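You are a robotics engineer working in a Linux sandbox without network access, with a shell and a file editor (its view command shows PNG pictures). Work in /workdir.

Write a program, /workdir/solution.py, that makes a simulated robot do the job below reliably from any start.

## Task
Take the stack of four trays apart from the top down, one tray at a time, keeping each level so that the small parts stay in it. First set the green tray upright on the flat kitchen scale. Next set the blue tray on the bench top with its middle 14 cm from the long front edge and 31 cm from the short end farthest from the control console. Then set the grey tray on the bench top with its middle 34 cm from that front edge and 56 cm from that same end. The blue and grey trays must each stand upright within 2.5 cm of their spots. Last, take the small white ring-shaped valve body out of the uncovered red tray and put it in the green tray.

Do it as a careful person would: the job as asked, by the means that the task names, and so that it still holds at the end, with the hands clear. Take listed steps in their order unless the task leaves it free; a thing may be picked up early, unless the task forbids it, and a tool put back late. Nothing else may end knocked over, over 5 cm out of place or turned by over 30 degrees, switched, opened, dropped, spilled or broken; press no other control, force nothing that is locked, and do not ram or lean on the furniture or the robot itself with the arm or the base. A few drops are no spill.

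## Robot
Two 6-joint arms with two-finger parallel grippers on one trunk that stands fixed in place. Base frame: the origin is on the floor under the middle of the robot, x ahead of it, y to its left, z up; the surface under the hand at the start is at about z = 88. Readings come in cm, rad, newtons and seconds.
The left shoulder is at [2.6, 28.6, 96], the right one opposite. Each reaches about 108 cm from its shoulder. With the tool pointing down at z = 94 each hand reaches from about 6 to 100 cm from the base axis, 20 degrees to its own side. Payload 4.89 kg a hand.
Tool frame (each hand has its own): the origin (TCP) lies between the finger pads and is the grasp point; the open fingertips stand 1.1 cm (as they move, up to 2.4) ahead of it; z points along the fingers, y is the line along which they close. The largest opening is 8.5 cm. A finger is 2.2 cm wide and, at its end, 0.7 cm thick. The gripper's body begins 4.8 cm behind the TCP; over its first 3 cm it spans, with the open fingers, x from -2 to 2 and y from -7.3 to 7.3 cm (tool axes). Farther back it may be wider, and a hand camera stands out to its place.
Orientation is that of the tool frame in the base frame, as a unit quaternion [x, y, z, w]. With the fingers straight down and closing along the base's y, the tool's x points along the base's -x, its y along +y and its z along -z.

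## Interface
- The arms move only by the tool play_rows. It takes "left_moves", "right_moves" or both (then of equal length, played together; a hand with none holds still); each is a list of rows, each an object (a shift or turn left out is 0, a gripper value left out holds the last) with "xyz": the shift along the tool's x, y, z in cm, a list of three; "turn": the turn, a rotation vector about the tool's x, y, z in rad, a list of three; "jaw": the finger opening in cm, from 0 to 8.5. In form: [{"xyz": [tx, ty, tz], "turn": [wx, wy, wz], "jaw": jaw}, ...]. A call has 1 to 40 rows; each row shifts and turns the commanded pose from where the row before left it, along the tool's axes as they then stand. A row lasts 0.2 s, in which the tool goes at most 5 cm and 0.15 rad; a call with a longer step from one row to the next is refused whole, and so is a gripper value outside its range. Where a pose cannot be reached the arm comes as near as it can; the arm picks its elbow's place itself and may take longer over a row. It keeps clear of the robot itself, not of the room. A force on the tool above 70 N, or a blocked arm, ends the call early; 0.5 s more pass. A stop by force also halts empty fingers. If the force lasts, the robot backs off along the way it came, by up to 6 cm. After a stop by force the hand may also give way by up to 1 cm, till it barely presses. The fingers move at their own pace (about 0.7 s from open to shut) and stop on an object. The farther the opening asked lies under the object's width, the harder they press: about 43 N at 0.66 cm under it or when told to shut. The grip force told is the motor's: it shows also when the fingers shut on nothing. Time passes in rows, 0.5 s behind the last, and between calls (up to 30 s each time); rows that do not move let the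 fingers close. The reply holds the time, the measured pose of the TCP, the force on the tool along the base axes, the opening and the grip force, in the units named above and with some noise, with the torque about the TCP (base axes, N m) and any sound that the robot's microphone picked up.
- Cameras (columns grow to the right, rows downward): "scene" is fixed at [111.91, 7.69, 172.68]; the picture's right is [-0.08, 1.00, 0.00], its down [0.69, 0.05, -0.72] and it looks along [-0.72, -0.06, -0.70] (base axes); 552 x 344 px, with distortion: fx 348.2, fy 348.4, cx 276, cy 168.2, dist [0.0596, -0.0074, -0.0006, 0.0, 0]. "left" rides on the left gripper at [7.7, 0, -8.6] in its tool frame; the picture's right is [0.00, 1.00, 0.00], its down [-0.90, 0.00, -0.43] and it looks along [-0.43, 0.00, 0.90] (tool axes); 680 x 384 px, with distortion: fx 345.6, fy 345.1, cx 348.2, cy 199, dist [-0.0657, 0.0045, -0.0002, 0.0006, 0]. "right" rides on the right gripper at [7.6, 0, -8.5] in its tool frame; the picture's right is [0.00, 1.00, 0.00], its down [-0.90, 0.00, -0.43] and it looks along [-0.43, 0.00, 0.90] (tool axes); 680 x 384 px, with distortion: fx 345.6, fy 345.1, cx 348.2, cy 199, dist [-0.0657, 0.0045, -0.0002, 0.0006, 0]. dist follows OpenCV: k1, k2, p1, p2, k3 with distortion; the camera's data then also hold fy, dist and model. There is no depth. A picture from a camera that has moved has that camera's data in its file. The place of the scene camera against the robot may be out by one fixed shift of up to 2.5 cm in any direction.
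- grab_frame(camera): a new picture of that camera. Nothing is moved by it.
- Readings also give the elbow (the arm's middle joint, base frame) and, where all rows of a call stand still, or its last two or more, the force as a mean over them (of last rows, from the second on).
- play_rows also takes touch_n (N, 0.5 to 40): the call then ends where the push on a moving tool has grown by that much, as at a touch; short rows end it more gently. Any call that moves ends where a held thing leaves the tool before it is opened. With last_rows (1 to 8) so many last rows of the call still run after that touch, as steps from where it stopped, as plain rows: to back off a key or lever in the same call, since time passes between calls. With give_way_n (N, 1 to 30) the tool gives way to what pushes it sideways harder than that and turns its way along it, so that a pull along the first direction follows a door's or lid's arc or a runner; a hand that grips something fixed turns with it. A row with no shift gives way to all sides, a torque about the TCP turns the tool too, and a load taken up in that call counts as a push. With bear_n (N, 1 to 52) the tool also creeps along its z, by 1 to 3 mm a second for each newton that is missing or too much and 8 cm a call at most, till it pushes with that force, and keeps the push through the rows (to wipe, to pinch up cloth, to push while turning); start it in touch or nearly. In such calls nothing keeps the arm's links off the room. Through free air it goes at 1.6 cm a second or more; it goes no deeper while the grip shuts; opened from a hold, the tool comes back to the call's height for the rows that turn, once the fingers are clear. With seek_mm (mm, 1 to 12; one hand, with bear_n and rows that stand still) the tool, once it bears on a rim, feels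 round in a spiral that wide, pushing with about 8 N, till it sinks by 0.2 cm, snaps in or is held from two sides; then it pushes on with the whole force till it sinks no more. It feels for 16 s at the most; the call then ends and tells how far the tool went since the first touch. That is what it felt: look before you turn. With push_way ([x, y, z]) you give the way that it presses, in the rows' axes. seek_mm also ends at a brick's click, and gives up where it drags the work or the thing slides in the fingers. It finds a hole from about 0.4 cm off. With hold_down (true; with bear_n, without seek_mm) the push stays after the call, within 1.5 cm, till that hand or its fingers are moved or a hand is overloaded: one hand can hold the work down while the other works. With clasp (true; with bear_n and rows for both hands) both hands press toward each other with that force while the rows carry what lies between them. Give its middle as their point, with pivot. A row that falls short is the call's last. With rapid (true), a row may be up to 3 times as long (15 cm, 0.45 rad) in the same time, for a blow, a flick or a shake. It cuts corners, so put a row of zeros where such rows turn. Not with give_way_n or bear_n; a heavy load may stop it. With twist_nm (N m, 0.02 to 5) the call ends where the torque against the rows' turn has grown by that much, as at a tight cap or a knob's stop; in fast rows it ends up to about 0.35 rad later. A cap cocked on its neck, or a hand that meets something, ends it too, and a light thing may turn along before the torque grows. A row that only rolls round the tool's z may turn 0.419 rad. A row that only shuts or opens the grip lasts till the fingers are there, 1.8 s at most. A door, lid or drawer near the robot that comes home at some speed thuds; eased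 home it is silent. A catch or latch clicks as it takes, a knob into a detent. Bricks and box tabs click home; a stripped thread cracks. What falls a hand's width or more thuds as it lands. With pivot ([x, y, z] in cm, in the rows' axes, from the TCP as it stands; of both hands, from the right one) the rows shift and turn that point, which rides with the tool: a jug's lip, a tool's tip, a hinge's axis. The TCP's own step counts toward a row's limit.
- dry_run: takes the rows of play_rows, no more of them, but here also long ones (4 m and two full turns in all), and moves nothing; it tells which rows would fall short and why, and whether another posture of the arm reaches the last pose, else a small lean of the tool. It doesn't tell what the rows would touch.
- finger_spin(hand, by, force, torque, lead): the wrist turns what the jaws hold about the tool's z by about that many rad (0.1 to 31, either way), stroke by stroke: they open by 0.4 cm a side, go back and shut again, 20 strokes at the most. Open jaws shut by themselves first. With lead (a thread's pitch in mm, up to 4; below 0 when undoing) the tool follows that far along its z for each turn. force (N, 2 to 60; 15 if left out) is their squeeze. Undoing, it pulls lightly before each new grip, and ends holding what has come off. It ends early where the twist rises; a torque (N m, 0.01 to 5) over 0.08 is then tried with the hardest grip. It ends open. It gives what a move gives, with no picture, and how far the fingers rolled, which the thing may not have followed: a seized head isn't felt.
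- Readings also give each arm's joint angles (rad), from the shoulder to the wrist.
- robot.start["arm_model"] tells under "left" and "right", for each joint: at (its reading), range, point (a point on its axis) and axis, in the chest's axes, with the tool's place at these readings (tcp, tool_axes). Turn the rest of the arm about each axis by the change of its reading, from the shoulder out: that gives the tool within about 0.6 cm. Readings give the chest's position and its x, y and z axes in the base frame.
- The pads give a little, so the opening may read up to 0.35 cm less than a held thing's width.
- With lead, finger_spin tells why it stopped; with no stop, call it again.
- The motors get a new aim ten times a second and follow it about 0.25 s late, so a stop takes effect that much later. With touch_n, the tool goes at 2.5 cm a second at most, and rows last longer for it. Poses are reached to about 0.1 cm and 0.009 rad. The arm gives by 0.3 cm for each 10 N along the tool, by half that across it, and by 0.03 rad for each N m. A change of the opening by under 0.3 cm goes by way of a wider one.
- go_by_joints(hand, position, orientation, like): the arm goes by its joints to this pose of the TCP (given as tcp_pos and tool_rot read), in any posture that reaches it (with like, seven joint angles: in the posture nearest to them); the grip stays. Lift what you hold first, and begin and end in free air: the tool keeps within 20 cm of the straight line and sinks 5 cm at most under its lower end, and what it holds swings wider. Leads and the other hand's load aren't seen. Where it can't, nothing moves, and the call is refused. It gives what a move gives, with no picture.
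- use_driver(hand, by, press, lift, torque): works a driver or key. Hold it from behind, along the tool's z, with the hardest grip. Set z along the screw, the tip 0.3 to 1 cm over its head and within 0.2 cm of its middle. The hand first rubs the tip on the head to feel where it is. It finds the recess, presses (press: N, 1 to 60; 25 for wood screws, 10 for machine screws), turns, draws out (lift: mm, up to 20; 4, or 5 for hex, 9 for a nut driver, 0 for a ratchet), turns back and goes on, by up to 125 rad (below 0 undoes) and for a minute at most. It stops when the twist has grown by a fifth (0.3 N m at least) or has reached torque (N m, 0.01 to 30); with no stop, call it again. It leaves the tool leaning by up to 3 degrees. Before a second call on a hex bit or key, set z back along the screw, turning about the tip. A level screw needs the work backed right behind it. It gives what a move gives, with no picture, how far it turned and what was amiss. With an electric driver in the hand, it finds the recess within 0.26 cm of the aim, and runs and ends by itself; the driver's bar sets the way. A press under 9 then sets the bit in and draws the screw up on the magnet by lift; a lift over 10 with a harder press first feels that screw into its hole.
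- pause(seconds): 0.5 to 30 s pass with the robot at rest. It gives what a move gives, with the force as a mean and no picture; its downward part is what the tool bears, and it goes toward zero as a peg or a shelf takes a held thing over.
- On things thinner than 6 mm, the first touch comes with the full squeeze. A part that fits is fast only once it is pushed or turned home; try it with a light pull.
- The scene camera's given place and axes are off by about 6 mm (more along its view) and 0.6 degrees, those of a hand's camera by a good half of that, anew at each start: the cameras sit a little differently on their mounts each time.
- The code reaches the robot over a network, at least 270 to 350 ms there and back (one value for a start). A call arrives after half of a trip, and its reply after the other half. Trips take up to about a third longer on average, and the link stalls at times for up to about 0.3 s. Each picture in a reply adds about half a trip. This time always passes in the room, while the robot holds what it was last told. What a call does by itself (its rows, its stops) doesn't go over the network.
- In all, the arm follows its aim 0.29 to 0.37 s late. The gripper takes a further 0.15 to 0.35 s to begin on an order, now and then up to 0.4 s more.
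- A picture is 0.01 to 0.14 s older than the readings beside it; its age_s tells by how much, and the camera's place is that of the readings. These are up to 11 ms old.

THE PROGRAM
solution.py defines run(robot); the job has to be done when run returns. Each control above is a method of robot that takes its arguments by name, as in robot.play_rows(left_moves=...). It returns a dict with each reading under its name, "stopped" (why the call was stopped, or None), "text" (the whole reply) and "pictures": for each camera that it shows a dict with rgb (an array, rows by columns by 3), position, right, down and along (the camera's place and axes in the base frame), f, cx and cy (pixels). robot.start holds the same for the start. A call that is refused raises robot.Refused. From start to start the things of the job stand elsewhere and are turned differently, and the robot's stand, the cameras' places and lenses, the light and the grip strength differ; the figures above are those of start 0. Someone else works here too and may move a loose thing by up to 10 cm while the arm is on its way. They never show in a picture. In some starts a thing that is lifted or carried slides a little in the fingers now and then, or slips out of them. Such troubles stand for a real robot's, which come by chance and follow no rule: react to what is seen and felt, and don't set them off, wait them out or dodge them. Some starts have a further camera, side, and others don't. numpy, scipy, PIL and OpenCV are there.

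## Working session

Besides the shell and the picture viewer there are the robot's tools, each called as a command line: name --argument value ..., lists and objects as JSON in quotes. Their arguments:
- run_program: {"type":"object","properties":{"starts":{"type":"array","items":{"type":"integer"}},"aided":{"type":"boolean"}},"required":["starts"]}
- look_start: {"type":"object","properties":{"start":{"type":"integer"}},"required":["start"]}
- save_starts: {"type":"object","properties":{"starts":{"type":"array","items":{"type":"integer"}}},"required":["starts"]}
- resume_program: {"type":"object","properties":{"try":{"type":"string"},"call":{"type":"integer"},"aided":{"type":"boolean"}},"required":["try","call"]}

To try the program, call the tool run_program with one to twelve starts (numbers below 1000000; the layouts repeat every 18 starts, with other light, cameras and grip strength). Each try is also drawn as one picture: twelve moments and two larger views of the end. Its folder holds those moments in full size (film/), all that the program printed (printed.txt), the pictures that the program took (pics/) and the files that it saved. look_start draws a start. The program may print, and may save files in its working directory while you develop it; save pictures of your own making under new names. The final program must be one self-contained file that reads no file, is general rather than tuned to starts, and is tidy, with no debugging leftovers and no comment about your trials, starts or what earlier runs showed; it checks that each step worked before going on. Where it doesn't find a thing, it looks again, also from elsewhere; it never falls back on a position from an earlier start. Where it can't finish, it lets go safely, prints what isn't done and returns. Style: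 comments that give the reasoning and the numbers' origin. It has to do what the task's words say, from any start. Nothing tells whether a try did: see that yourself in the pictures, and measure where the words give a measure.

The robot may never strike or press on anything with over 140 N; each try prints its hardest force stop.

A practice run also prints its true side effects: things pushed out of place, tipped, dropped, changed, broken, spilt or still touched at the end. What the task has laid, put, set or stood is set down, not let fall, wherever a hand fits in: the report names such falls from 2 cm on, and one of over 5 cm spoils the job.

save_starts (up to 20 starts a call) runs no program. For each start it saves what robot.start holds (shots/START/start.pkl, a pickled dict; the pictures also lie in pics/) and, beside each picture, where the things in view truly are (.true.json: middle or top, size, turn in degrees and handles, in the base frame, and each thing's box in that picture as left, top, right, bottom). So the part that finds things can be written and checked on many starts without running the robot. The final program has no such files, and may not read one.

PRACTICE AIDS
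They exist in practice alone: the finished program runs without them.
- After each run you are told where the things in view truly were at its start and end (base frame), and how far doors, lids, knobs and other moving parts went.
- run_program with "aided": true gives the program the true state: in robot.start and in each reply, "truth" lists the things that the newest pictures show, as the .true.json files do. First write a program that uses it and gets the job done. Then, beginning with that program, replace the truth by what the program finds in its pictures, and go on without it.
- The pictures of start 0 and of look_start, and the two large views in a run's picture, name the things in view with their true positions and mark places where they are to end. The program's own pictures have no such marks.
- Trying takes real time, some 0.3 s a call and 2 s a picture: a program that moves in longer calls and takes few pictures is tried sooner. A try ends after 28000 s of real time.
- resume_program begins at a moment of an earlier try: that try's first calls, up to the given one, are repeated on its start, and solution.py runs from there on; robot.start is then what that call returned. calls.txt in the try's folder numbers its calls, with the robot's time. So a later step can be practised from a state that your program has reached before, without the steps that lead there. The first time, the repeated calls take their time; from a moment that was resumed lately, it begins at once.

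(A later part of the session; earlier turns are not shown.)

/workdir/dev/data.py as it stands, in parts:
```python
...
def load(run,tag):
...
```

```bash
cd /workdir; cat dev/wrap.py; ls runs/007_start0; cat runs/007_start0/log.txt; cat runs/007_start0/printed.txt
```

```text
# ===== dev wrapper =====
import pickle as _pk, traceback as _tb, time as _tm
np.set_printoptions(precision=2, suppress=True, linewidth=200)
def _log(*a):
    with open('log.txt', 'a') as f: print(*a, file=f)
_N = {'green tray': 'passed tray', 'blue tray': 'housing tray', 'grey tray': 'sample tray', 'red tray': 'scrap tray', 'scale': 'kitchen scale', 'valve body': 'valve body'}
_S = {'truth': None, 'n': 0, 'pic': None}
def _true(name):
    t = _S['truth']
    if t is None: return []
    return [x for x in (t if isinstance(t, list) else t['things']) if x['name'] == name]
class _Robot:
    def __init__(s, r): s.r = r; s.start = r.start; s.Refused = r.Refused
    def __getattr__(s, k): return getattr(s.r, k)
    def grab_frame(s, camera):
        o = s.r.grab_frame(camera=camera); _S['truth'] = o.get('truth'); _S['pic'] = o['pictures'][camera]; return o
    def play_rows(s, **k):
        o = s.r.play_rows(**k); h = 'left' if 'left_moves' in k else 'right'
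        _S['truth'] = o.get('truth')
        _log(f"  {o['clock']:6.1f} {h} {len(k[h+'_moves'])} rows {'T' if 'touch_n' in k else ''} at", o[h+'_tcp_pos'], 'w', o[h+'_width'], 'F', o[h+'_contact_force'], (o['stopped'] or '')[:150])
        return o
_look = Hand.look
def _look2(self, *a, **k):
    v = _look(self, *a, **k); _S['n'] += 1
    _pk.dump(dict(pic=_S['pic'], truth=_S['truth'], mount=self.mount_error, free=v.free.astype(bool), tool=(self.tool.p, self.tool.R), opening=self.opening), open(f"v{_S['n']:02d}.pkl", 'wb'))
    _log('  LOOK', _S['n'], self.side); return v
Hand.look = _look2
_fit = fit_pose
def fit_pose(view, thing, rough):
    p, s = _fit(view, thing, rough); t = _true(_N[thing.name]); e = ''
    if t: e = 'ERR %s' % (p.p - np.r_[t[0]['centre'][:2], t[0]['foot_top_z'][1]])
    _log('  FIT', _S['n'], thing.name, p.p, 'yaw %.1f tilt %.1f sup %.2f' % (np.degrees(p.yaw), np.degrees(p.tilt), s), e); return p, s
def _spy(name):
    f = globals()[name]
    def g(*a, **k):
        r = f(*a, **k); _log('  ' + name.upper(), _S['n'], (r.p, round(np.degrees(r.yaw), 2)) if isinstance(r, Pose) else r); return r
    globals()[name] = g
for _n in ('mount_correction', 'find_bench_edge', 'valves_in_tray', 'valves_on_bench', 'agreement'):
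    if _n in globals(): _spy(_n)
def _spym(name):
    f = getattr(Job, name)
    def g(self, *a, **k):
        _log(name.upper(), *[getattr(x, 'name', getattr(x, 'side', '')) for x in a]); r = f(self, *a, **k)
        if name == 'survey_bench':
            _log('CORNER', self.corner.p, round(np.degrees(self.corner.yaw), 2), [np.array(t['top'][:2]) - [22, 96] for t in _true('bench top')])
        if isinstance(r, (bool, np.bool_)): _log('  ->', name, r)
        return r
    setattr(Job, name, g)
for _n in ('calibrate', 'survey_bench', 'place_tray', 'move_valve', 'grasp', 'carry', 'set_down', 'in_place'): _spym(_n)
_run = run
def run(robot):
    try: _run(_Robot(robot))
    except Exception:
        _log(_tb.format_exc()); print(_tb.format_exc()[-400:])
calls.txt
film
film.png
log.txt
pics
printed.txt
solution.py
v01.pkl
v02.pkl
v03.pkl
v04.pkl
v05.pkl
v06.pkl
v07.pkl
v08.pkl
v09.pkl
v10.pkl
v11.pkl
v12.pkl
v13.pkl
v14.pkl
v15.pkl
v16.pkl
v17.pkl
v18.pkl
v19.pkl
v20.pkl
v21.pkl
CALIBRATE right
     3.0 left 11 rows  at [37.98, 42.07, 126.06] w 8.52 F [-0.1, 0.0, 0.3] 
     5.9 right 14 rows  at [46.18, -3.22, 133.5] w 8.53 F [-1.4, 0.0, 1.5] 
     7.3 right 10 rows  at [45.77, -2.52, 133.36] w 8.53 F [0.3, -0.1, 0.2] 
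     9.9 right 8 rows  at [45.0, -9.97, 124.87] w 8.53 F [-0.6, -0.3, 0.1] 
  LOOK 1 right
  FIT 1 green tray [ 41.21  -4.86 104.39] yaw 0.1 tilt 0.3 sup 0.87 ERR [-0.29  0.14 -1.11]
    13.1 right 5 rows  at [44.22, -4.65, 123.47] w 8.53 F [-0.3, -0.8, -0.6] 
  LOOK 2 right
  FIT 2 green tray [ 41.25  -4.87 104.39] yaw 0.0 tilt 1.2 sup 0.93 ERR [-0.25  0.13 -1.11]
    16.1 right 5 rows  at [44.08, -4.76, 115.36] w 8.53 F [0.7, 0.6, -0.5] 
    17.5 right 2 rows  at [44.62, -4.92, 115.27] w 8.53 F [-0.2, 0.0, -0.6] 
  LOOK 3 right
  FIT 3 green tray [ 41.29  -4.92 104.39] yaw 0.1 tilt 0.7 sup 1.00 ERR [-0.21  0.08 -1.11]
    23.8 right 21 rows  at [40.17, -1.69, 119.16] w 8.53 F [-0.6, -0.3, -0.4] 
  LOOK 4 right
  FIT 4 green tray [ 41.63  -5.37 104.42] yaw 0.2 tilt 0.3 sup 0.88 ERR [ 0.13 -0.37 -1.08]
    31.3 right 28 rows  at [40.22, -8.2, 119.27] w 8.53 F [-1.1, 0.5, -0.2] 
  LOOK 5 right
  FIT 5 green tray [ 41.31  -4.65 104.41] yaw 0.1 tilt 0.5 sup 0.89 ERR [-0.19  0.35 -1.09]
  MOUNT_CORRECTION 5 [-0.14 -0.02 -1.   -0.   -0.   -0.  ]
SURVEY_BENCH
    36.6 right 17 rows  at [29.17, -28.04, 126.14] w 8.53 F [0.5, 0.1, -0.4] 
  LOOK 6 right
  FIND_BENCH_EDGE 6 (array([ 32.95, -33.  ,  88.  ]), np.float64(-179.75))
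    40.0 right 5 rows  at [23.26, -24.05, 125.98] w 8.53 F [0.7, 0.4, 0.2] 
  LOOK 7 right
  FIND_BENCH_EDGE 7 (array([ 32.8 , -28.98,  88.  ]), np.float64(-179.75))
    46.9 right 23 rows  at [57.96, -75.22, 126.38] w 8.53 F [0.8, 0.5, -0.3] 
    48.1 right 2 rows  at [57.99, -75.58, 126.05] w 8.53 F [-0.9, -0.2, 0.2] 
  LOOK 8 right
  FIND_BENCH_EDGE 8 (array([ 55.07, -66.1 ,  88.  ]), np.float64(-90.0))
    51.0 right 6 rows  at [57.86, -76.53, 125.82] w 8.53 F [0.6, 0.8, 0.2] 
    53.1 right 6 rows  at [58.28, -66.15, 125.8] w 8.53 F [-1.0, -0.1, -0.4] 
  LOOK 9 right
  FIND_BENCH_EDGE 9 (array([ 55.03, -66.15,  88.  ]), np.float64(-90.0))
CORNER [ 33.03 -66.22  88.  ] 0.25 [array([ 33., -66.])]
CALIBRATE left
    58.5 right 13 rows  at [37.93, -42.06, 125.65] w 8.53 F [-0.1, 0.3, 0.1] 
    63.4 left 19 rows  at [44.49, -4.93, 123.24] w 8.52 F [0.3, -0.2, -0.3] 
  LOOK 10 left
  FIT 10 green tray [ 41.15  -5.2  105.45] yaw 0.1 tilt 1.0 sup 0.91 ERR [-0.35 -0.2  -0.05]
    66.4 left 5 rows  at [44.3, -5.1, 116.34] w 8.52 F [0.6, 0.0, -0.4] 
  LOOK 11 left
  FIT 11 green tray [ 41.22  -5.17 105.45] yaw 0.1 tilt 0.7 sup 1.00 ERR [-0.28 -0.17 -0.05]
    72.4 left 21 rows  at [39.87, -1.94, 120.3] w 8.52 F [0.5, -0.1, -0.3] 
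  LOOK 12 left
  FIT 12 green tray [ 41.2   -4.81 105.3 ] yaw 0.2 tilt 0.6 sup 0.88 ERR [-0.3   0.19 -0.2 ]
    79.8 left 28 rows  at [39.88, -8.5, 120.21] w 8.52 F [0.3, -0.1, 0.7] 
  LOOK 13 left
  FIT 13 green tray [ 41.47  -5.38 105.29] yaw 0.2 tilt 0.5 sup 0.90 ERR [-0.03 -0.38 -0.21]
  MOUNT_CORRECTION 13 [ 0.05  0.18  0.16 -0.    0.   -0.  ]
PLACE_TRAY left green tray
    86.2 left 21 rows  at [63.4, 34.89, 125.17] w 8.52 F [-0.9, 0.6, 0.2] 
  LOOK 14 left
  FIT 14 scale [64.38 33.9  89.4 ] yaw 0.4 tilt 0.3 sup 1.00 ERR [-0.12 -0.1  -0.4 ]
    89.1 left 10 rows  at [65.87, 34.26, 125.01] w 8.52 F [0.0, -0.3, -0.8] 
    91.1 left 5 rows  at [57.96, 30.14, 124.77] w 8.52 F [0.5, 0.4, 0.0] 
  LOOK 15 left
  FIT 15 scale [64.39 33.95 89.43] yaw 0.1 tilt 0.6 sup 1.00 ERR [-0.11 -0.05 -0.37]
    94.6 left 11 rows  at [65.98, 33.46, 124.64] w 8.52 F [0.1, 0.2, -0.7] 
    95.8 left 5 rows  at [65.97, 33.37, 124.73] w 8.52 F [-0.3, 0.2, 0.1] 
    98.3 left 8 rows  at [58.26, 48.02, 124.8] w 8.52 F [0.3, -0.2, 0.7] 
  LOOK 16 left
  FIT 16 scale [64.43 34.   89.33] yaw 0.2 tilt 0.6 sup 1.00 ERR [-0.07 -0.   -0.47]
   102.3 left 14 rows  at [66.28, 35.97, 124.69] w 8.52 F [0.3, -0.7, -0.3] 
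   103.5 left 7 rows  at [66.29, 36.28, 124.8] w 8.52 F [-1.0, -0.1, -0.5] 
   106.6 left 10 rows  at [45.08, 29.86, 124.83] w 8.52 F [0.1, -1.1, -0.1] 
  LOOK 17 left
  FIT 17 scale [63.88 34.05 89.46] yaw 0.2 tilt 0.9 sup 0.00 ERR [-0.62  0.05 -0.34]
  FIT 17 scale [29.24 16.3  89.76] yaw -90.1 tilt 0.6 sup 0.00 ERR [-35.26 -17.7   -0.04]
  FIT 17 scale [28.01 13.87 89.09] yaw -81.8 tilt 19.5 sup 0.00 ERR [-36.49 -20.13  -0.71]
   111.3 left 9 rows  at [45.11, 47.88, 124.86] w 8.52 F [0.2, -0.2, 0.1] 
  LOOK 18 left
  FIT 18 scale [25.3  35.68 90.68] yaw 91.7 tilt 13.1 sup 0.00 ERR [-39.2    1.68   0.88]
  FIT 18 scale [30.53 30.12 86.96] yaw -0.4 tilt 1.8 sup 0.00 ERR [-33.97  -3.88  -2.84]
  FIT 18 scale [24.79 42.65 88.88] yaw -91.9 tilt 9.2 sup 0.00 ERR [-39.71   8.65  -0.92]
   117.7 left 16 rows  at [57.99, 10.14, 124.89] w 8.52 F [0.6, -0.1, -0.1] 
  LOOK 19 left
  FIT 19 scale [62.92 34.09 88.29] yaw -9.9 tilt 16.4 sup 0.00 ERR [-1.58  0.09 -1.51]
  FIT 19 scale [61.82 31.39 89.64] yaw -89.6 tilt 0.6 sup 0.00 ERR [-2.68 -2.61 -0.16]
  FIT 19 scale [63.42 34.35 89.37] yaw 8.7 tilt 2.9 sup 0.00 ERR [-1.08  0.35 -0.43]
   121.2 left 7 rows  at [59.12, 10.17, 124.81] w 8.52 F [0.0, -0.1, 0.5] 
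   123.6 left 7 rows  at [45.22, 10.07, 124.78] w 8.52 F [-0.4, 0.2, -0.3] 
  LOOK 20 left
  FIT 20 scale [31.17 10.62 88.88] yaw 1.9 tilt 3.5 sup 0.00 
  FIT 20 scale [29.01 13.13 89.95] yaw -93.7 tilt 8.3 sup 0.00 
  FIT 20 scale [21.59  6.14 85.58] yaw -0.7 tilt 6.0 sup 0.00 
   128.4 left 10 rows  at [52.44, -1.04, 124.88] w 8.52 F [-0.7, -1.1, -0.1] 
   129.8 left 9 rows  at [52.5, -1.03, 124.86] w 8.52 F [0.2, 0.9, -0.5] 
   132.2 left 6 rows  at [45.15, -10.03, 124.7] w 8.52 F [-0.2, 0.2, -0.5] 
  LOOK 21 left
  FIT 21 scale [ 31.89 -20.63  89.94] yaw 0.3 tilt 0.6 sup 0.00 
  FIT 21 scale [ 29.28 -23.15  89.78] yaw -89.7 tilt 0.3 sup 0.00 
  FIT 21 scale [ 26.49 -22.57  89.42] yaw 81.0 tilt 16.4 sup 0.00 
Traceback (most recent call last):
  File "solution.py", line 884, in run
    try: _run(_Robot(robot))
         ~~~~^^^^^^^^^^^^^^^
  File "solution.py", line 826, in run
    job.place_tray(job.left, GREEN)
    ~~~~~~~~~~~~~~^^^^^^^^^^^^^^^^^
  File "solution.py", line 875, in g
    _log(name.upper(), *[getattr(x, 'name', getattr(x, 'side', '')) for x in a]); r = f(self, *a, **k)
                                                                                      ~^^^^^^^^^^^^^^^
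  File "solution.py", line 767, in place_tray
    self.locate(hand, SCALE, None if SCALE in self.where else [60, 35, BENCH_Z + SCALE.height])
    ~~~~~~~~~~~^^^^^^^^^^^^^^^^^^^^^^^^^^^^^^^^^^^^^^^^^^^^^^^^^^^^^^^^^^^^^^^^^^^^^^^^^^^^^^^^
  File "solution.py", line 553, in locate
    raise Trouble(f"the {thing.name} was not found")
<run_path>.Trouble: the scale was not found

      ~^^^^^^^^^^^^^^^
  File "solution.py", line 767, in place_tray
    self.locate(hand, SCALE, None if SCALE in self.where else [60, 35, BENCH_Z + SCALE.height])
    ~~~~~~~~~~~^^^^^^^^^^^^^^^^^^^^^^^^^^^^^^^^^^^^^^^^^^^^^^^^^^^^^^^^^^^^^^^^^^^^^^^^^^^^^^^^
  File "solution.py", line 553, in locate
    raise Trouble(f"the {thing.name} was not found")
<run_path>.Trouble: the scale was not found
```

```bash
cd /workdir; sed -n 340,530p dev/main.py
```

```text
    def misses(x):
        pose = level(first.p + x[:3], first.yaw + x[3])
        return np.concatenate([e.misses(pose, e.camera.mounted(x[4:]))[e.hit] for e in edges])

    def cost(x):
        # The data sheet's spread of the mounts (0.4 cm, 0.007 rad) is the prior.
        return np.r_[misses(x), 0.05 * x[4:7] / 0.4, 0.05 * x[7:] / 0.007]

    x = least_squares(cost, np.zeros(10), loss="soft_l1", f_scale=0.05, x_scale="jac").x
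    return x[4:] if np.percentile(np.abs(misses(x)), 80) < 0.1 else None


def find_bench_edge(view, around):
    """The bench's edge as a level pose on it with x outward, or None.

    around has x roughly outward. Seen from outside, the top is brighter than the
    side face below it. Cabinet and floor give parallel lines farther out, so the
    edge is the innermost such step; it must run along most of 44 cm, which
    nothing that stands on the bench does.
    """
    def steps(frame):
        points = grid(frame, (28, 22), (0.15, 1.0))
        light, shown = view.sample(view.light, points), view.shows(points)
        usable = shown[:-2] & shown[2:]
        drop = np.sort(np.where(usable, light[:-2] - light[2:], np.inf), axis=1)
        count = usable.sum(axis=1)
        lower_third = drop[np.arange(len(drop)), count // 3]
        return np.where(count >= 22, lower_third, 0), points[1:-1, points.shape[1] // 2]

    frame = max((around @ level([0, 0, 0], turn) for turn in np.radians(np.arange(-20, 20.1, 0.25))),
                key=lambda f: np.sum(np.maximum(steps(f)[0], 0) ** 2))
    drop, places = steps(frame)
    peaks = np.flatnonzero((drop > 0.03) & (drop >= ndimage.maximum_filter1d(drop, 3)))
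    return Pose(places[peaks[0]], frame.R) if len(peaks) else None


def round_blobs(mask, points, step):
    """The middles of the patches in a mask that are shaped like the valve body."""
    mask = ndimage.binary_fill_holes(ndimage.binary_closing(mask, iterations=2))
    labels, count = ndimage.label(ndimage.binary_opening(mask, iterations=3))
    blobs = []
    for label in range(1, count + 1):
        cells = np.argwhere(labels == label)
        short, long = sorted(cv2.minAreaRect(cells.astype(np.float32))[1])
        # It is 2.6 cm across, and looks longer from the side or with its shadow.
        if short * step > 1.7 and long * step < 4.6:
            blobs.append(points[labels == label].mean(axis=0))
    return blobs


def valves_in_tray(view, tray, pose):
    """Colourless round patches within a coloured tray, at the valve's half height."""
    step = 0.08
    points = grid(pose.raised(TRAY_FLOOR + VALVE.height / 2 - tray.height), tray.half, step)
    colourless = view.sample(view.colour(tray.hue), points) < 0.5
    return round_blobs(colourless & view.shows(points), points, step)


# -------------------------------------------------------------------- motion

FINGERS_DOWN = np.diag([-1.0, 1.0, -1.0])  # the tool's axes, from the data sheet
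CAMERA_IN_TOOL = np.array([7.7, 0.0, -8.6])
CAMERA_LEAN = 0.445  # the camera looks this far off the tool's z: asin(0.43)


def tool_at(point, yaw=0.0, lean=0.0):
    """A tool pose with the fingers down, or leaning so that the camera looks down."""
    return Pose(np.array(point, float), Rotation.from_euler("ZY", [yaw, lean]).as_matrix() @ FINGERS_DOWN)


def looking_at(point, distance, yaw=0.0, lean=CAMERA_LEAN):
    """The tool pose that has point in the middle of the hand camera's picture."""
    tool = tool_at(point, yaw, lean)
    sight = np.array([-np.sin(CAMERA_LEAN), 0.0, np.cos(CAMERA_LEAN)])
    return Pose(tool.at(-CAMERA_IN_TOOL - distance * sight), tool.R)


def tool_angles(tool):
    """Yaw, lean and roll. Moving in these never winds the wrist through a half turn."""
    return Rotation.from_matrix(tool.R @ FINGERS_DOWN).as_euler("ZYX")


class Hand:
    def __init__(self, robot, side):
        self.robot, self.side = robot, side
        self.sign = 1 if side == "left" else -1
        self.reading = robot.start
        self.aim = self.tool  # the commanded pose, to which rows are relative
        self.mount_error = np.zeros(6)
        self.load = None  # the thing between the fingers

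    @property
    def tool(self):
        return Pose(np.array(self.reading[f"{self.side}_tcp_pos"], float),
                    Rotation.from_quat(self.reading[f"{self.side}_tool_rot"]).as_matrix())

    @property
    def opening(self):
        return self.reading[f"{self.side}_width"]

    def _play(self, rows, **options):
        try:
            self.reading = self.robot.play_rows(**{f"{self.side}_moves": rows}, **options)
        except self.robot.Refused as refusal:
            raise Trouble(f"the {self.side} arm refused a move ({refusal})") from refusal
        return self.reading["stopped"]

    def _follow(self, poses, jaw=None, **options):
        """Play one row per pose; True if the robot stopped on the way."""
        rows = []
        for pose in poses:
            step = self.aim.inverse() @ pose
            rows.append({"xyz": step.p.tolist(), "turn": Rotation.from_matrix(step.R).as_rotvec().tolist()})
            self.aim = pose
        if jaw is not None:
            rows[0]["jaw"] = jaw
        stopped = any(self._play(rows[i:i + 40], **options) for i in range(0, len(rows), 40))
        if stopped:
            self.aim = self.tool
        return stopped

    def move(self, *waypoints, speed=3.0, jaw=None):
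        """Go through the waypoints at a mean speed in cm a row; True on arrival.

        Easing in and out keeps loose parts from sliding. Its peak is 1.5 times
        the mean, which stays within a row's limits of 5 cm and 0.15 rad.
        """
        knots = np.array([np.r_[w.p, tool_angles(w)] for w in (self.aim, *waypoints)])
        legs = np.diff(knots, axis=0)
        lengths = np.maximum(np.linalg.norm(legs[:, :3], axis=1) / speed, np.abs(legs[:, 3:]).sum(axis=1) / 0.095)
        times = np.r_[0, np.cumsum(lengths + 1e-6)]
        t = np.linspace(0, 1, int(times[-1]) + 3)[1:]
        t = np.r_[3 * t ** 2 - 2 * t ** 3, 1] * times[-1]  # the last row lets the arm settle
        states = np.column_stack([np.interp(t, times, column) for column in knots.T])
        poses = [Pose(s[:3], Rotation.from_euler("ZYX", s[3:]).as_matrix() @ FINGERS_DOWN) for s in states]
        if self._follow(poses, jaw):
            return False
        miss = self.tool.inverse() @ self.aim
        if np.linalg.norm(miss.p) > 0.4 or Rotation.from_matrix(miss.R).magnitude() > 0.03:
            goal, self.aim = self.aim, self.tool
            if np.linalg.norm(miss.p) > 2.0 or Rotation.from_matrix(miss.R).magnitude() > 0.1:
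                return False
            return not self._follow([goal, goal])
        return True

    def feel(self, distance, step=0.3):
        """Advance along the fingers until they or their load touch; True if so."""
        count = int(np.ceil(distance / step))
        return self._follow([self.aim @ level([0, 0, distance * (i + 1) / count]) for i in range(count)],
                            touch_n=TOUCH)

    def jaw(self, opening):
        self._play([{"jaw": opening}])

    def travel(self, tool, jaw=8.5):
        """Move the empty hand: rise first, cross at the greater height, then sink."""
        top = max(self.aim.p[2], tool.p[2])
        return self.move(self.aim.raised(top - self.aim.p[2]), tool.raised(top - tool.p[2]), tool, jaw=jaw)

    def park(self):
        """Before its own shoulder, clear of the bench's things and the other arm."""
        if not self.travel(tool_at([38, 42 * self.sign, BENCH_Z + 38])):
            raise Trouble(f"the {self.side} hand could not get out of the way")

    def look(self):
        picture = self.robot.grab_frame(camera=self.side)["pictures"][self.side]
        view = View(picture, self.mount_error)
        # The fingers and their links, from the data sheet with 0.3 cm to spare;
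        # the tips draw back from 2.4 to 1.1 cm as they open.
        inner, tip = self.opening / 2 - 0.3, TIP + 0.3 - 0.018 * self.opening ** 2
        finger = (1.4, ((inner, tip), (inner + 1.4, tip), (inner, -4.0), (inner + 2.6, -4.0)))
        link = (2.0, ((inner, -2.6), (inner + 2.6, -2.6), (inner, -4.8), (7.3, -4.8)))
        for (half_width, profile), sign in product((finger, link), (-1, 1)):
            view.hide(self.tool.at([(x, sign * y, z) for x in (-half_width, half_width) for y, z in profile]))
        return view


# ----------------------------------------------------------------------- job

class Job:
    def __init__(self, robot):
        self.left, self.right = Hand(robot, "left"), Hand(robot, "right")
        self.where = {}  # the latest known pose of each thing
        self.corner = None  # the bench's corner, x across the bench and y along it

    def take_turn(self, hand):
        """The hands share the space over the stack, so the other one leaves it."""
        other = self.right if hand is self.left else self.left
        if other.aim.p[1] * other.sign < 40 or other.aim.p[0] > 40:
            other.park()
```

```bash
cd /workdir; cat runs/007_start0/calls.txt | tail -40; cat dev/mont.py; cat dev/data.py; ls runs/007_start0/pics | head -40
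```

```text
18 40.4 s grab_frame
19 46.9 s play_rows
20 48.1 s play_rows
21 48.5 s grab_frame
22 51.0 s play_rows
23 53.1 s play_rows
24 53.7 s grab_frame
25 58.5 s play_rows
26 63.4 s play_rows
27 63.7 s grab_frame
28 66.4 s play_rows
29 66.8 s grab_frame
30 72.4 s play_rows
31 72.8 s grab_frame
32 79.8 s play_rows
33 80.3 s grab_frame
34 86.2 s play_rows
35 86.5 s grab_frame
36 89.1 s play_rows
37 91.1 s play_rows
38 91.5 s grab_frame
39 94.6 s play_rows
40 95.8 s play_rows
41 98.3 s play_rows
42 98.7 s grab_frame
43 102.3 s play_rows
44 103.5 s play_rows
45 106.6 s play_rows
46 107.0 s grab_frame
47 111.3 s play_rows
48 111.7 s grab_frame
49 117.7 s play_rows
50 118.1 s grab_frame
51 121.2 s play_rows
52 123.6 s play_rows
53 124.1 s grab_frame
54 128.4 s play_rows
55 129.8 s play_rows
56 132.2 s play_rows
57 132.6 s grab_frame
import sys, cv2, numpy as np
def mont(files,out,cols=2,scale=1.0):
    ims=[cv2.imread(f) if isinstance(f,str) else f for f in files]
    h=max(i.shape[0] for i in ims); w=max(i.shape[1] for i in ims)
    rows=(len(ims)+cols-1)//cols
    M=np.zeros((h*rows,w*cols,3),np.uint8)
    for k,i in enumerate(ims):
        M[k//cols*h:k//cols*h+i.shape[0],k%cols*w:k%cols*w+i.shape[1]]=i
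    if scale!=1: M=cv2.resize(M,None,fx=scale,fy=scale,interpolation=cv2.INTER_AREA if scale<1 else cv2.INTER_CUBIC)
    cv2.imwrite(out,M)
if __name__=='__main__':
    mont(sys.argv[3:],'/tmp/m.png',int(sys.argv[1]),float(sys.argv[2]))
import glob,pickle,numpy as np
from vision import *
def load(run,tag):
    p,t=pickle.load(open(f'/workdir/runs/{run}/{tag}.pkl','rb'))
    t=t if isinstance(t,list) or t is None else t['things']
    A=np.array([p['right'],p['down'],p['along']],float).T
    C=np.array([[0,1,0],[-.9025,0,-.4307],[-.4307,0,.9025]]).T
    R=A@C.T; tool=Pose(np.array(p['position'])-R@[7.7,0,-8.55],R)
    w={'2':2.2,'4':0.3,'5':0.3,'6':0.3}.get(tag[1],8.5)
    if tag in('v1','v5'): w=4.5
    if tag in('v3','v4'): w=2.55
    if tag[0]=='e': w=8.5
    return View(p,tool,w),t
def truth(t,name): return [x for x in t if x['name']==name]
RUNS=sorted(r.split('/')[-1] for r in glob.glob('/workdir/runs/00[456]_*'))
000_left.json
000_left.png
000_right.json
000_right.png
000_scene.json
000_scene.png
006_right.json
006_right.png
009_right.json
009_right.png
012_right.json
012_right.png
015_right.json
015_right.png
018_right.json
018_right.png
021_right.json
021_right.png
023_right.json
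023_right.png
027_right.json
027_right.png
031_right.json
031_right.png
035_left.json
035_left.png
038_left.json
038_left.png
041_left.json
041_left.png
044_left.json
044_left.png
047_left.json
047_left.png
050_left.json
050_left.png
056_left.json
056_left.png
061_left.json
061_left.png
```

```bash
cd /workdir; python3 -c "
import pickle,pprint
s=pickle.load(open('shots/0/start.pkl','rb'))
print(s.keys())
pprint.pprint(s['arm_model'],width=200)
for n in range(18):
    s=pickle.load(open(f'shots/{n}/start.pkl','rb')); print(n,s['chest position'],s['chest axes'][0], s['left_tcp_pos'], s['right_tcp_pos'])
"
```

```text
dict_keys(['stopped', 'text', 'clock', 'left_tcp_pos', 'left_tool_rot', 'left_contact_force', 'left_moment', 'left_width', 'left_grip_force', 'left_joint angles', 'left_elbow', 'right_tcp_pos', 'right_tool_rot', 'right_contact_force', 'right_moment', 'right_width', 'right_grip_force', 'right_joint angles', 'right_elbow', 'chest position', 'chest axes', 'pictures', 'arm_model'])
{'left': {'at': [0.2515, -0.12863, 0.0, 1.43222, 1.30359, 1.5708, 0.25133],
          'axis': [[0.0, 0.0, -1.0], [0.2489, 0.9685, 0.0], [0.0, 0.0, 0.0], [0.2489, 0.9685, 0.0], [-0.2489, -0.9685, 0.0], [0.9685, -0.2489, 0.0], [0.0, 0.0001, 1.0]],
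          'point': [[6.0, 42.0, 0.0], [2.57, 28.63, 0.0], [2.57, 28.63, 0.0], [0.54, 42.68, 42.15], [37.16, 33.27, 52.5], [34.0, 20.97, 52.5], [43.69, 18.48, 42.5]],
          'range': [[-2.96706, 2.96706], [-1.65806, 1.95477], [0.0, 0.0], [0.03491, 2.86234], [-1.15192, 4.76475], [-2.96706, 2.96706], [-3.05433, 3.05433]],
          'slides': [False, False, False, False, False, False, False],
          'tcp': [43.69, 18.48, 28.3],
          'tool_axes': [[-1.0, 0.0002, 0.0], [0.0002, 1.0, -0.0001], [0.0, -0.0001, -1.0]]},
 'right': {'at': [0.25185, -0.29514, 0.0, 1.29713, 1.00182, 1.5708, 0.25203],
           'axis': [[0.0, 0.0, 1.0], [-0.2492, 0.9685, 0.0], [0.0, 0.0, 0.0], [-0.2492, 0.9685, 0.0], [0.2492, -0.9685, 0.0], [-0.9685, -0.2492, 0.0], [0.0, 0.0001, -1.0]],
           'point': [[6.0, -42.0, 0.0], [2.56, -28.64, 0.0], [2.56, -28.64, 0.0], [-6.15, -44.4, 40.66], [25.83, -36.17, 61.78], [22.67, -23.87, 61.78], [32.35, -21.38, 51.78]],
           'range': [[-2.96706, 2.96706], [-1.65806, 1.95477], [0.0, 0.0], [0.03491, 2.86234], [-1.15192, 4.76475], [-2.96706, 2.96706], [-3.05433, 3.05433]],
           'slides': [False, False, False, False, False, False, False],
           'tcp': [32.35, -21.38, 37.58],
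           'tool_axes': [[-1.0, 0.0002, 0.0], [0.0002, 1.0, 0.0001], [0.0, 0.0001, -1.0]]}}
0 [-0.01, 0.01, 96.0] [1.0, -0.0002, 0.0] [43.7, 18.48, 124.32] [32.35, -21.4, 133.59]
1 [0.0, 0.0, 96.0] [1.0, -0.0002, 0.0] [37.93, 8.24, 131.57] [41.05, -23.67, 127.98]
2 [0.02, 0.0, 96.0] [1.0, 0.0, 0.0] [37.42, 10.25, 131.63] [35.55, -15.57, 132.59]
3 [-0.01, 0.01, 96.0] [1.0, -0.0002, 0.0] [43.27, 19.43, 126.41] [37.52, -9.98, 130.26]
4 [0.01, 0.0, 96.0] [1.0, -0.0002, 0.0] [32.21, 21.66, 131.27] [37.24, -10.92, 129.24]
5 [0.0, -0.0, 95.98] [1.0, -0.0002, 0.0] [33.94, 18.82, 129.68] [37.42, -10.32, 127.7]
6 [-0.0, -0.0, 96.0] [1.0, -0.0002, 0.0] [48.18, 28.64, 124.29] [37.88, -8.31, 124.29]
7 [0.0, 0.0, 96.0] [1.0, 0.0, 0.0] [34.73, 17.33, 128.29] [43.7, -18.47, 124.29]
8 [0.0, -0.01, 96.0] [1.0, 0.0, 0.0] [35.6, 15.41, 131.92] [36.98, -11.77, 127.11]
9 [-0.01, -0.01, 95.99] [1.0, -0.0002, 0.0] [39.69, 25.98, 130.1] [37.82, -8.53, 124.32]
10 [-0.01, -0.02, 96.0] [1.0, 0.0, 0.0] [44.97, 15.05, 124.29] [37.21, -11.1, 124.3]
11 [0.01, -0.01, 95.99] [1.0, 0.0, 0.0] [51.59, 32.32, 124.29] [37.06, -11.51, 131.62]
12 [0.02, -0.01, 96.01] [1.0, -0.0002, 0.0] [41.96, 22.13, 126.64] [37.98, -7.93, 124.32]
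13 [-0.01, -0.0, 96.0] [1.0, -0.0002, 0.0] [43.16, 19.69, 124.3] [37.62, -9.51, 128.35]
14 [0.01, -0.01, 96.02] [1.0, -0.0002, 0.0] [35.63, 15.3, 130.95] [45.0, -15.08, 124.31]
15 [-0.0, -0.0, 96.0] [1.0, -0.0002, 0.0] [35.3, 16.13, 131.62] [40.65, -24.45, 129.15]
16 [-0.0, -0.01, 96.0] [1.0, -0.0002, 0.0] [37.5, 9.97, 124.3] [42.23, -21.48, 127.01]
17 [0.01, -0.0, 96.0] [1.0, -0.0002, 0.0] [44.66, 15.93, 124.32] [40.14, -25.21, 127.9]
```

```bash
cd /workdir; python3 dev/mont.py 2 1 runs/007_start0/pics/035_left.png runs/007_start0/pics/038_left.png runs/007_start0/pics/012_right.png runs/007_start0/pics/021_right.png
```

```text
(no output)
```

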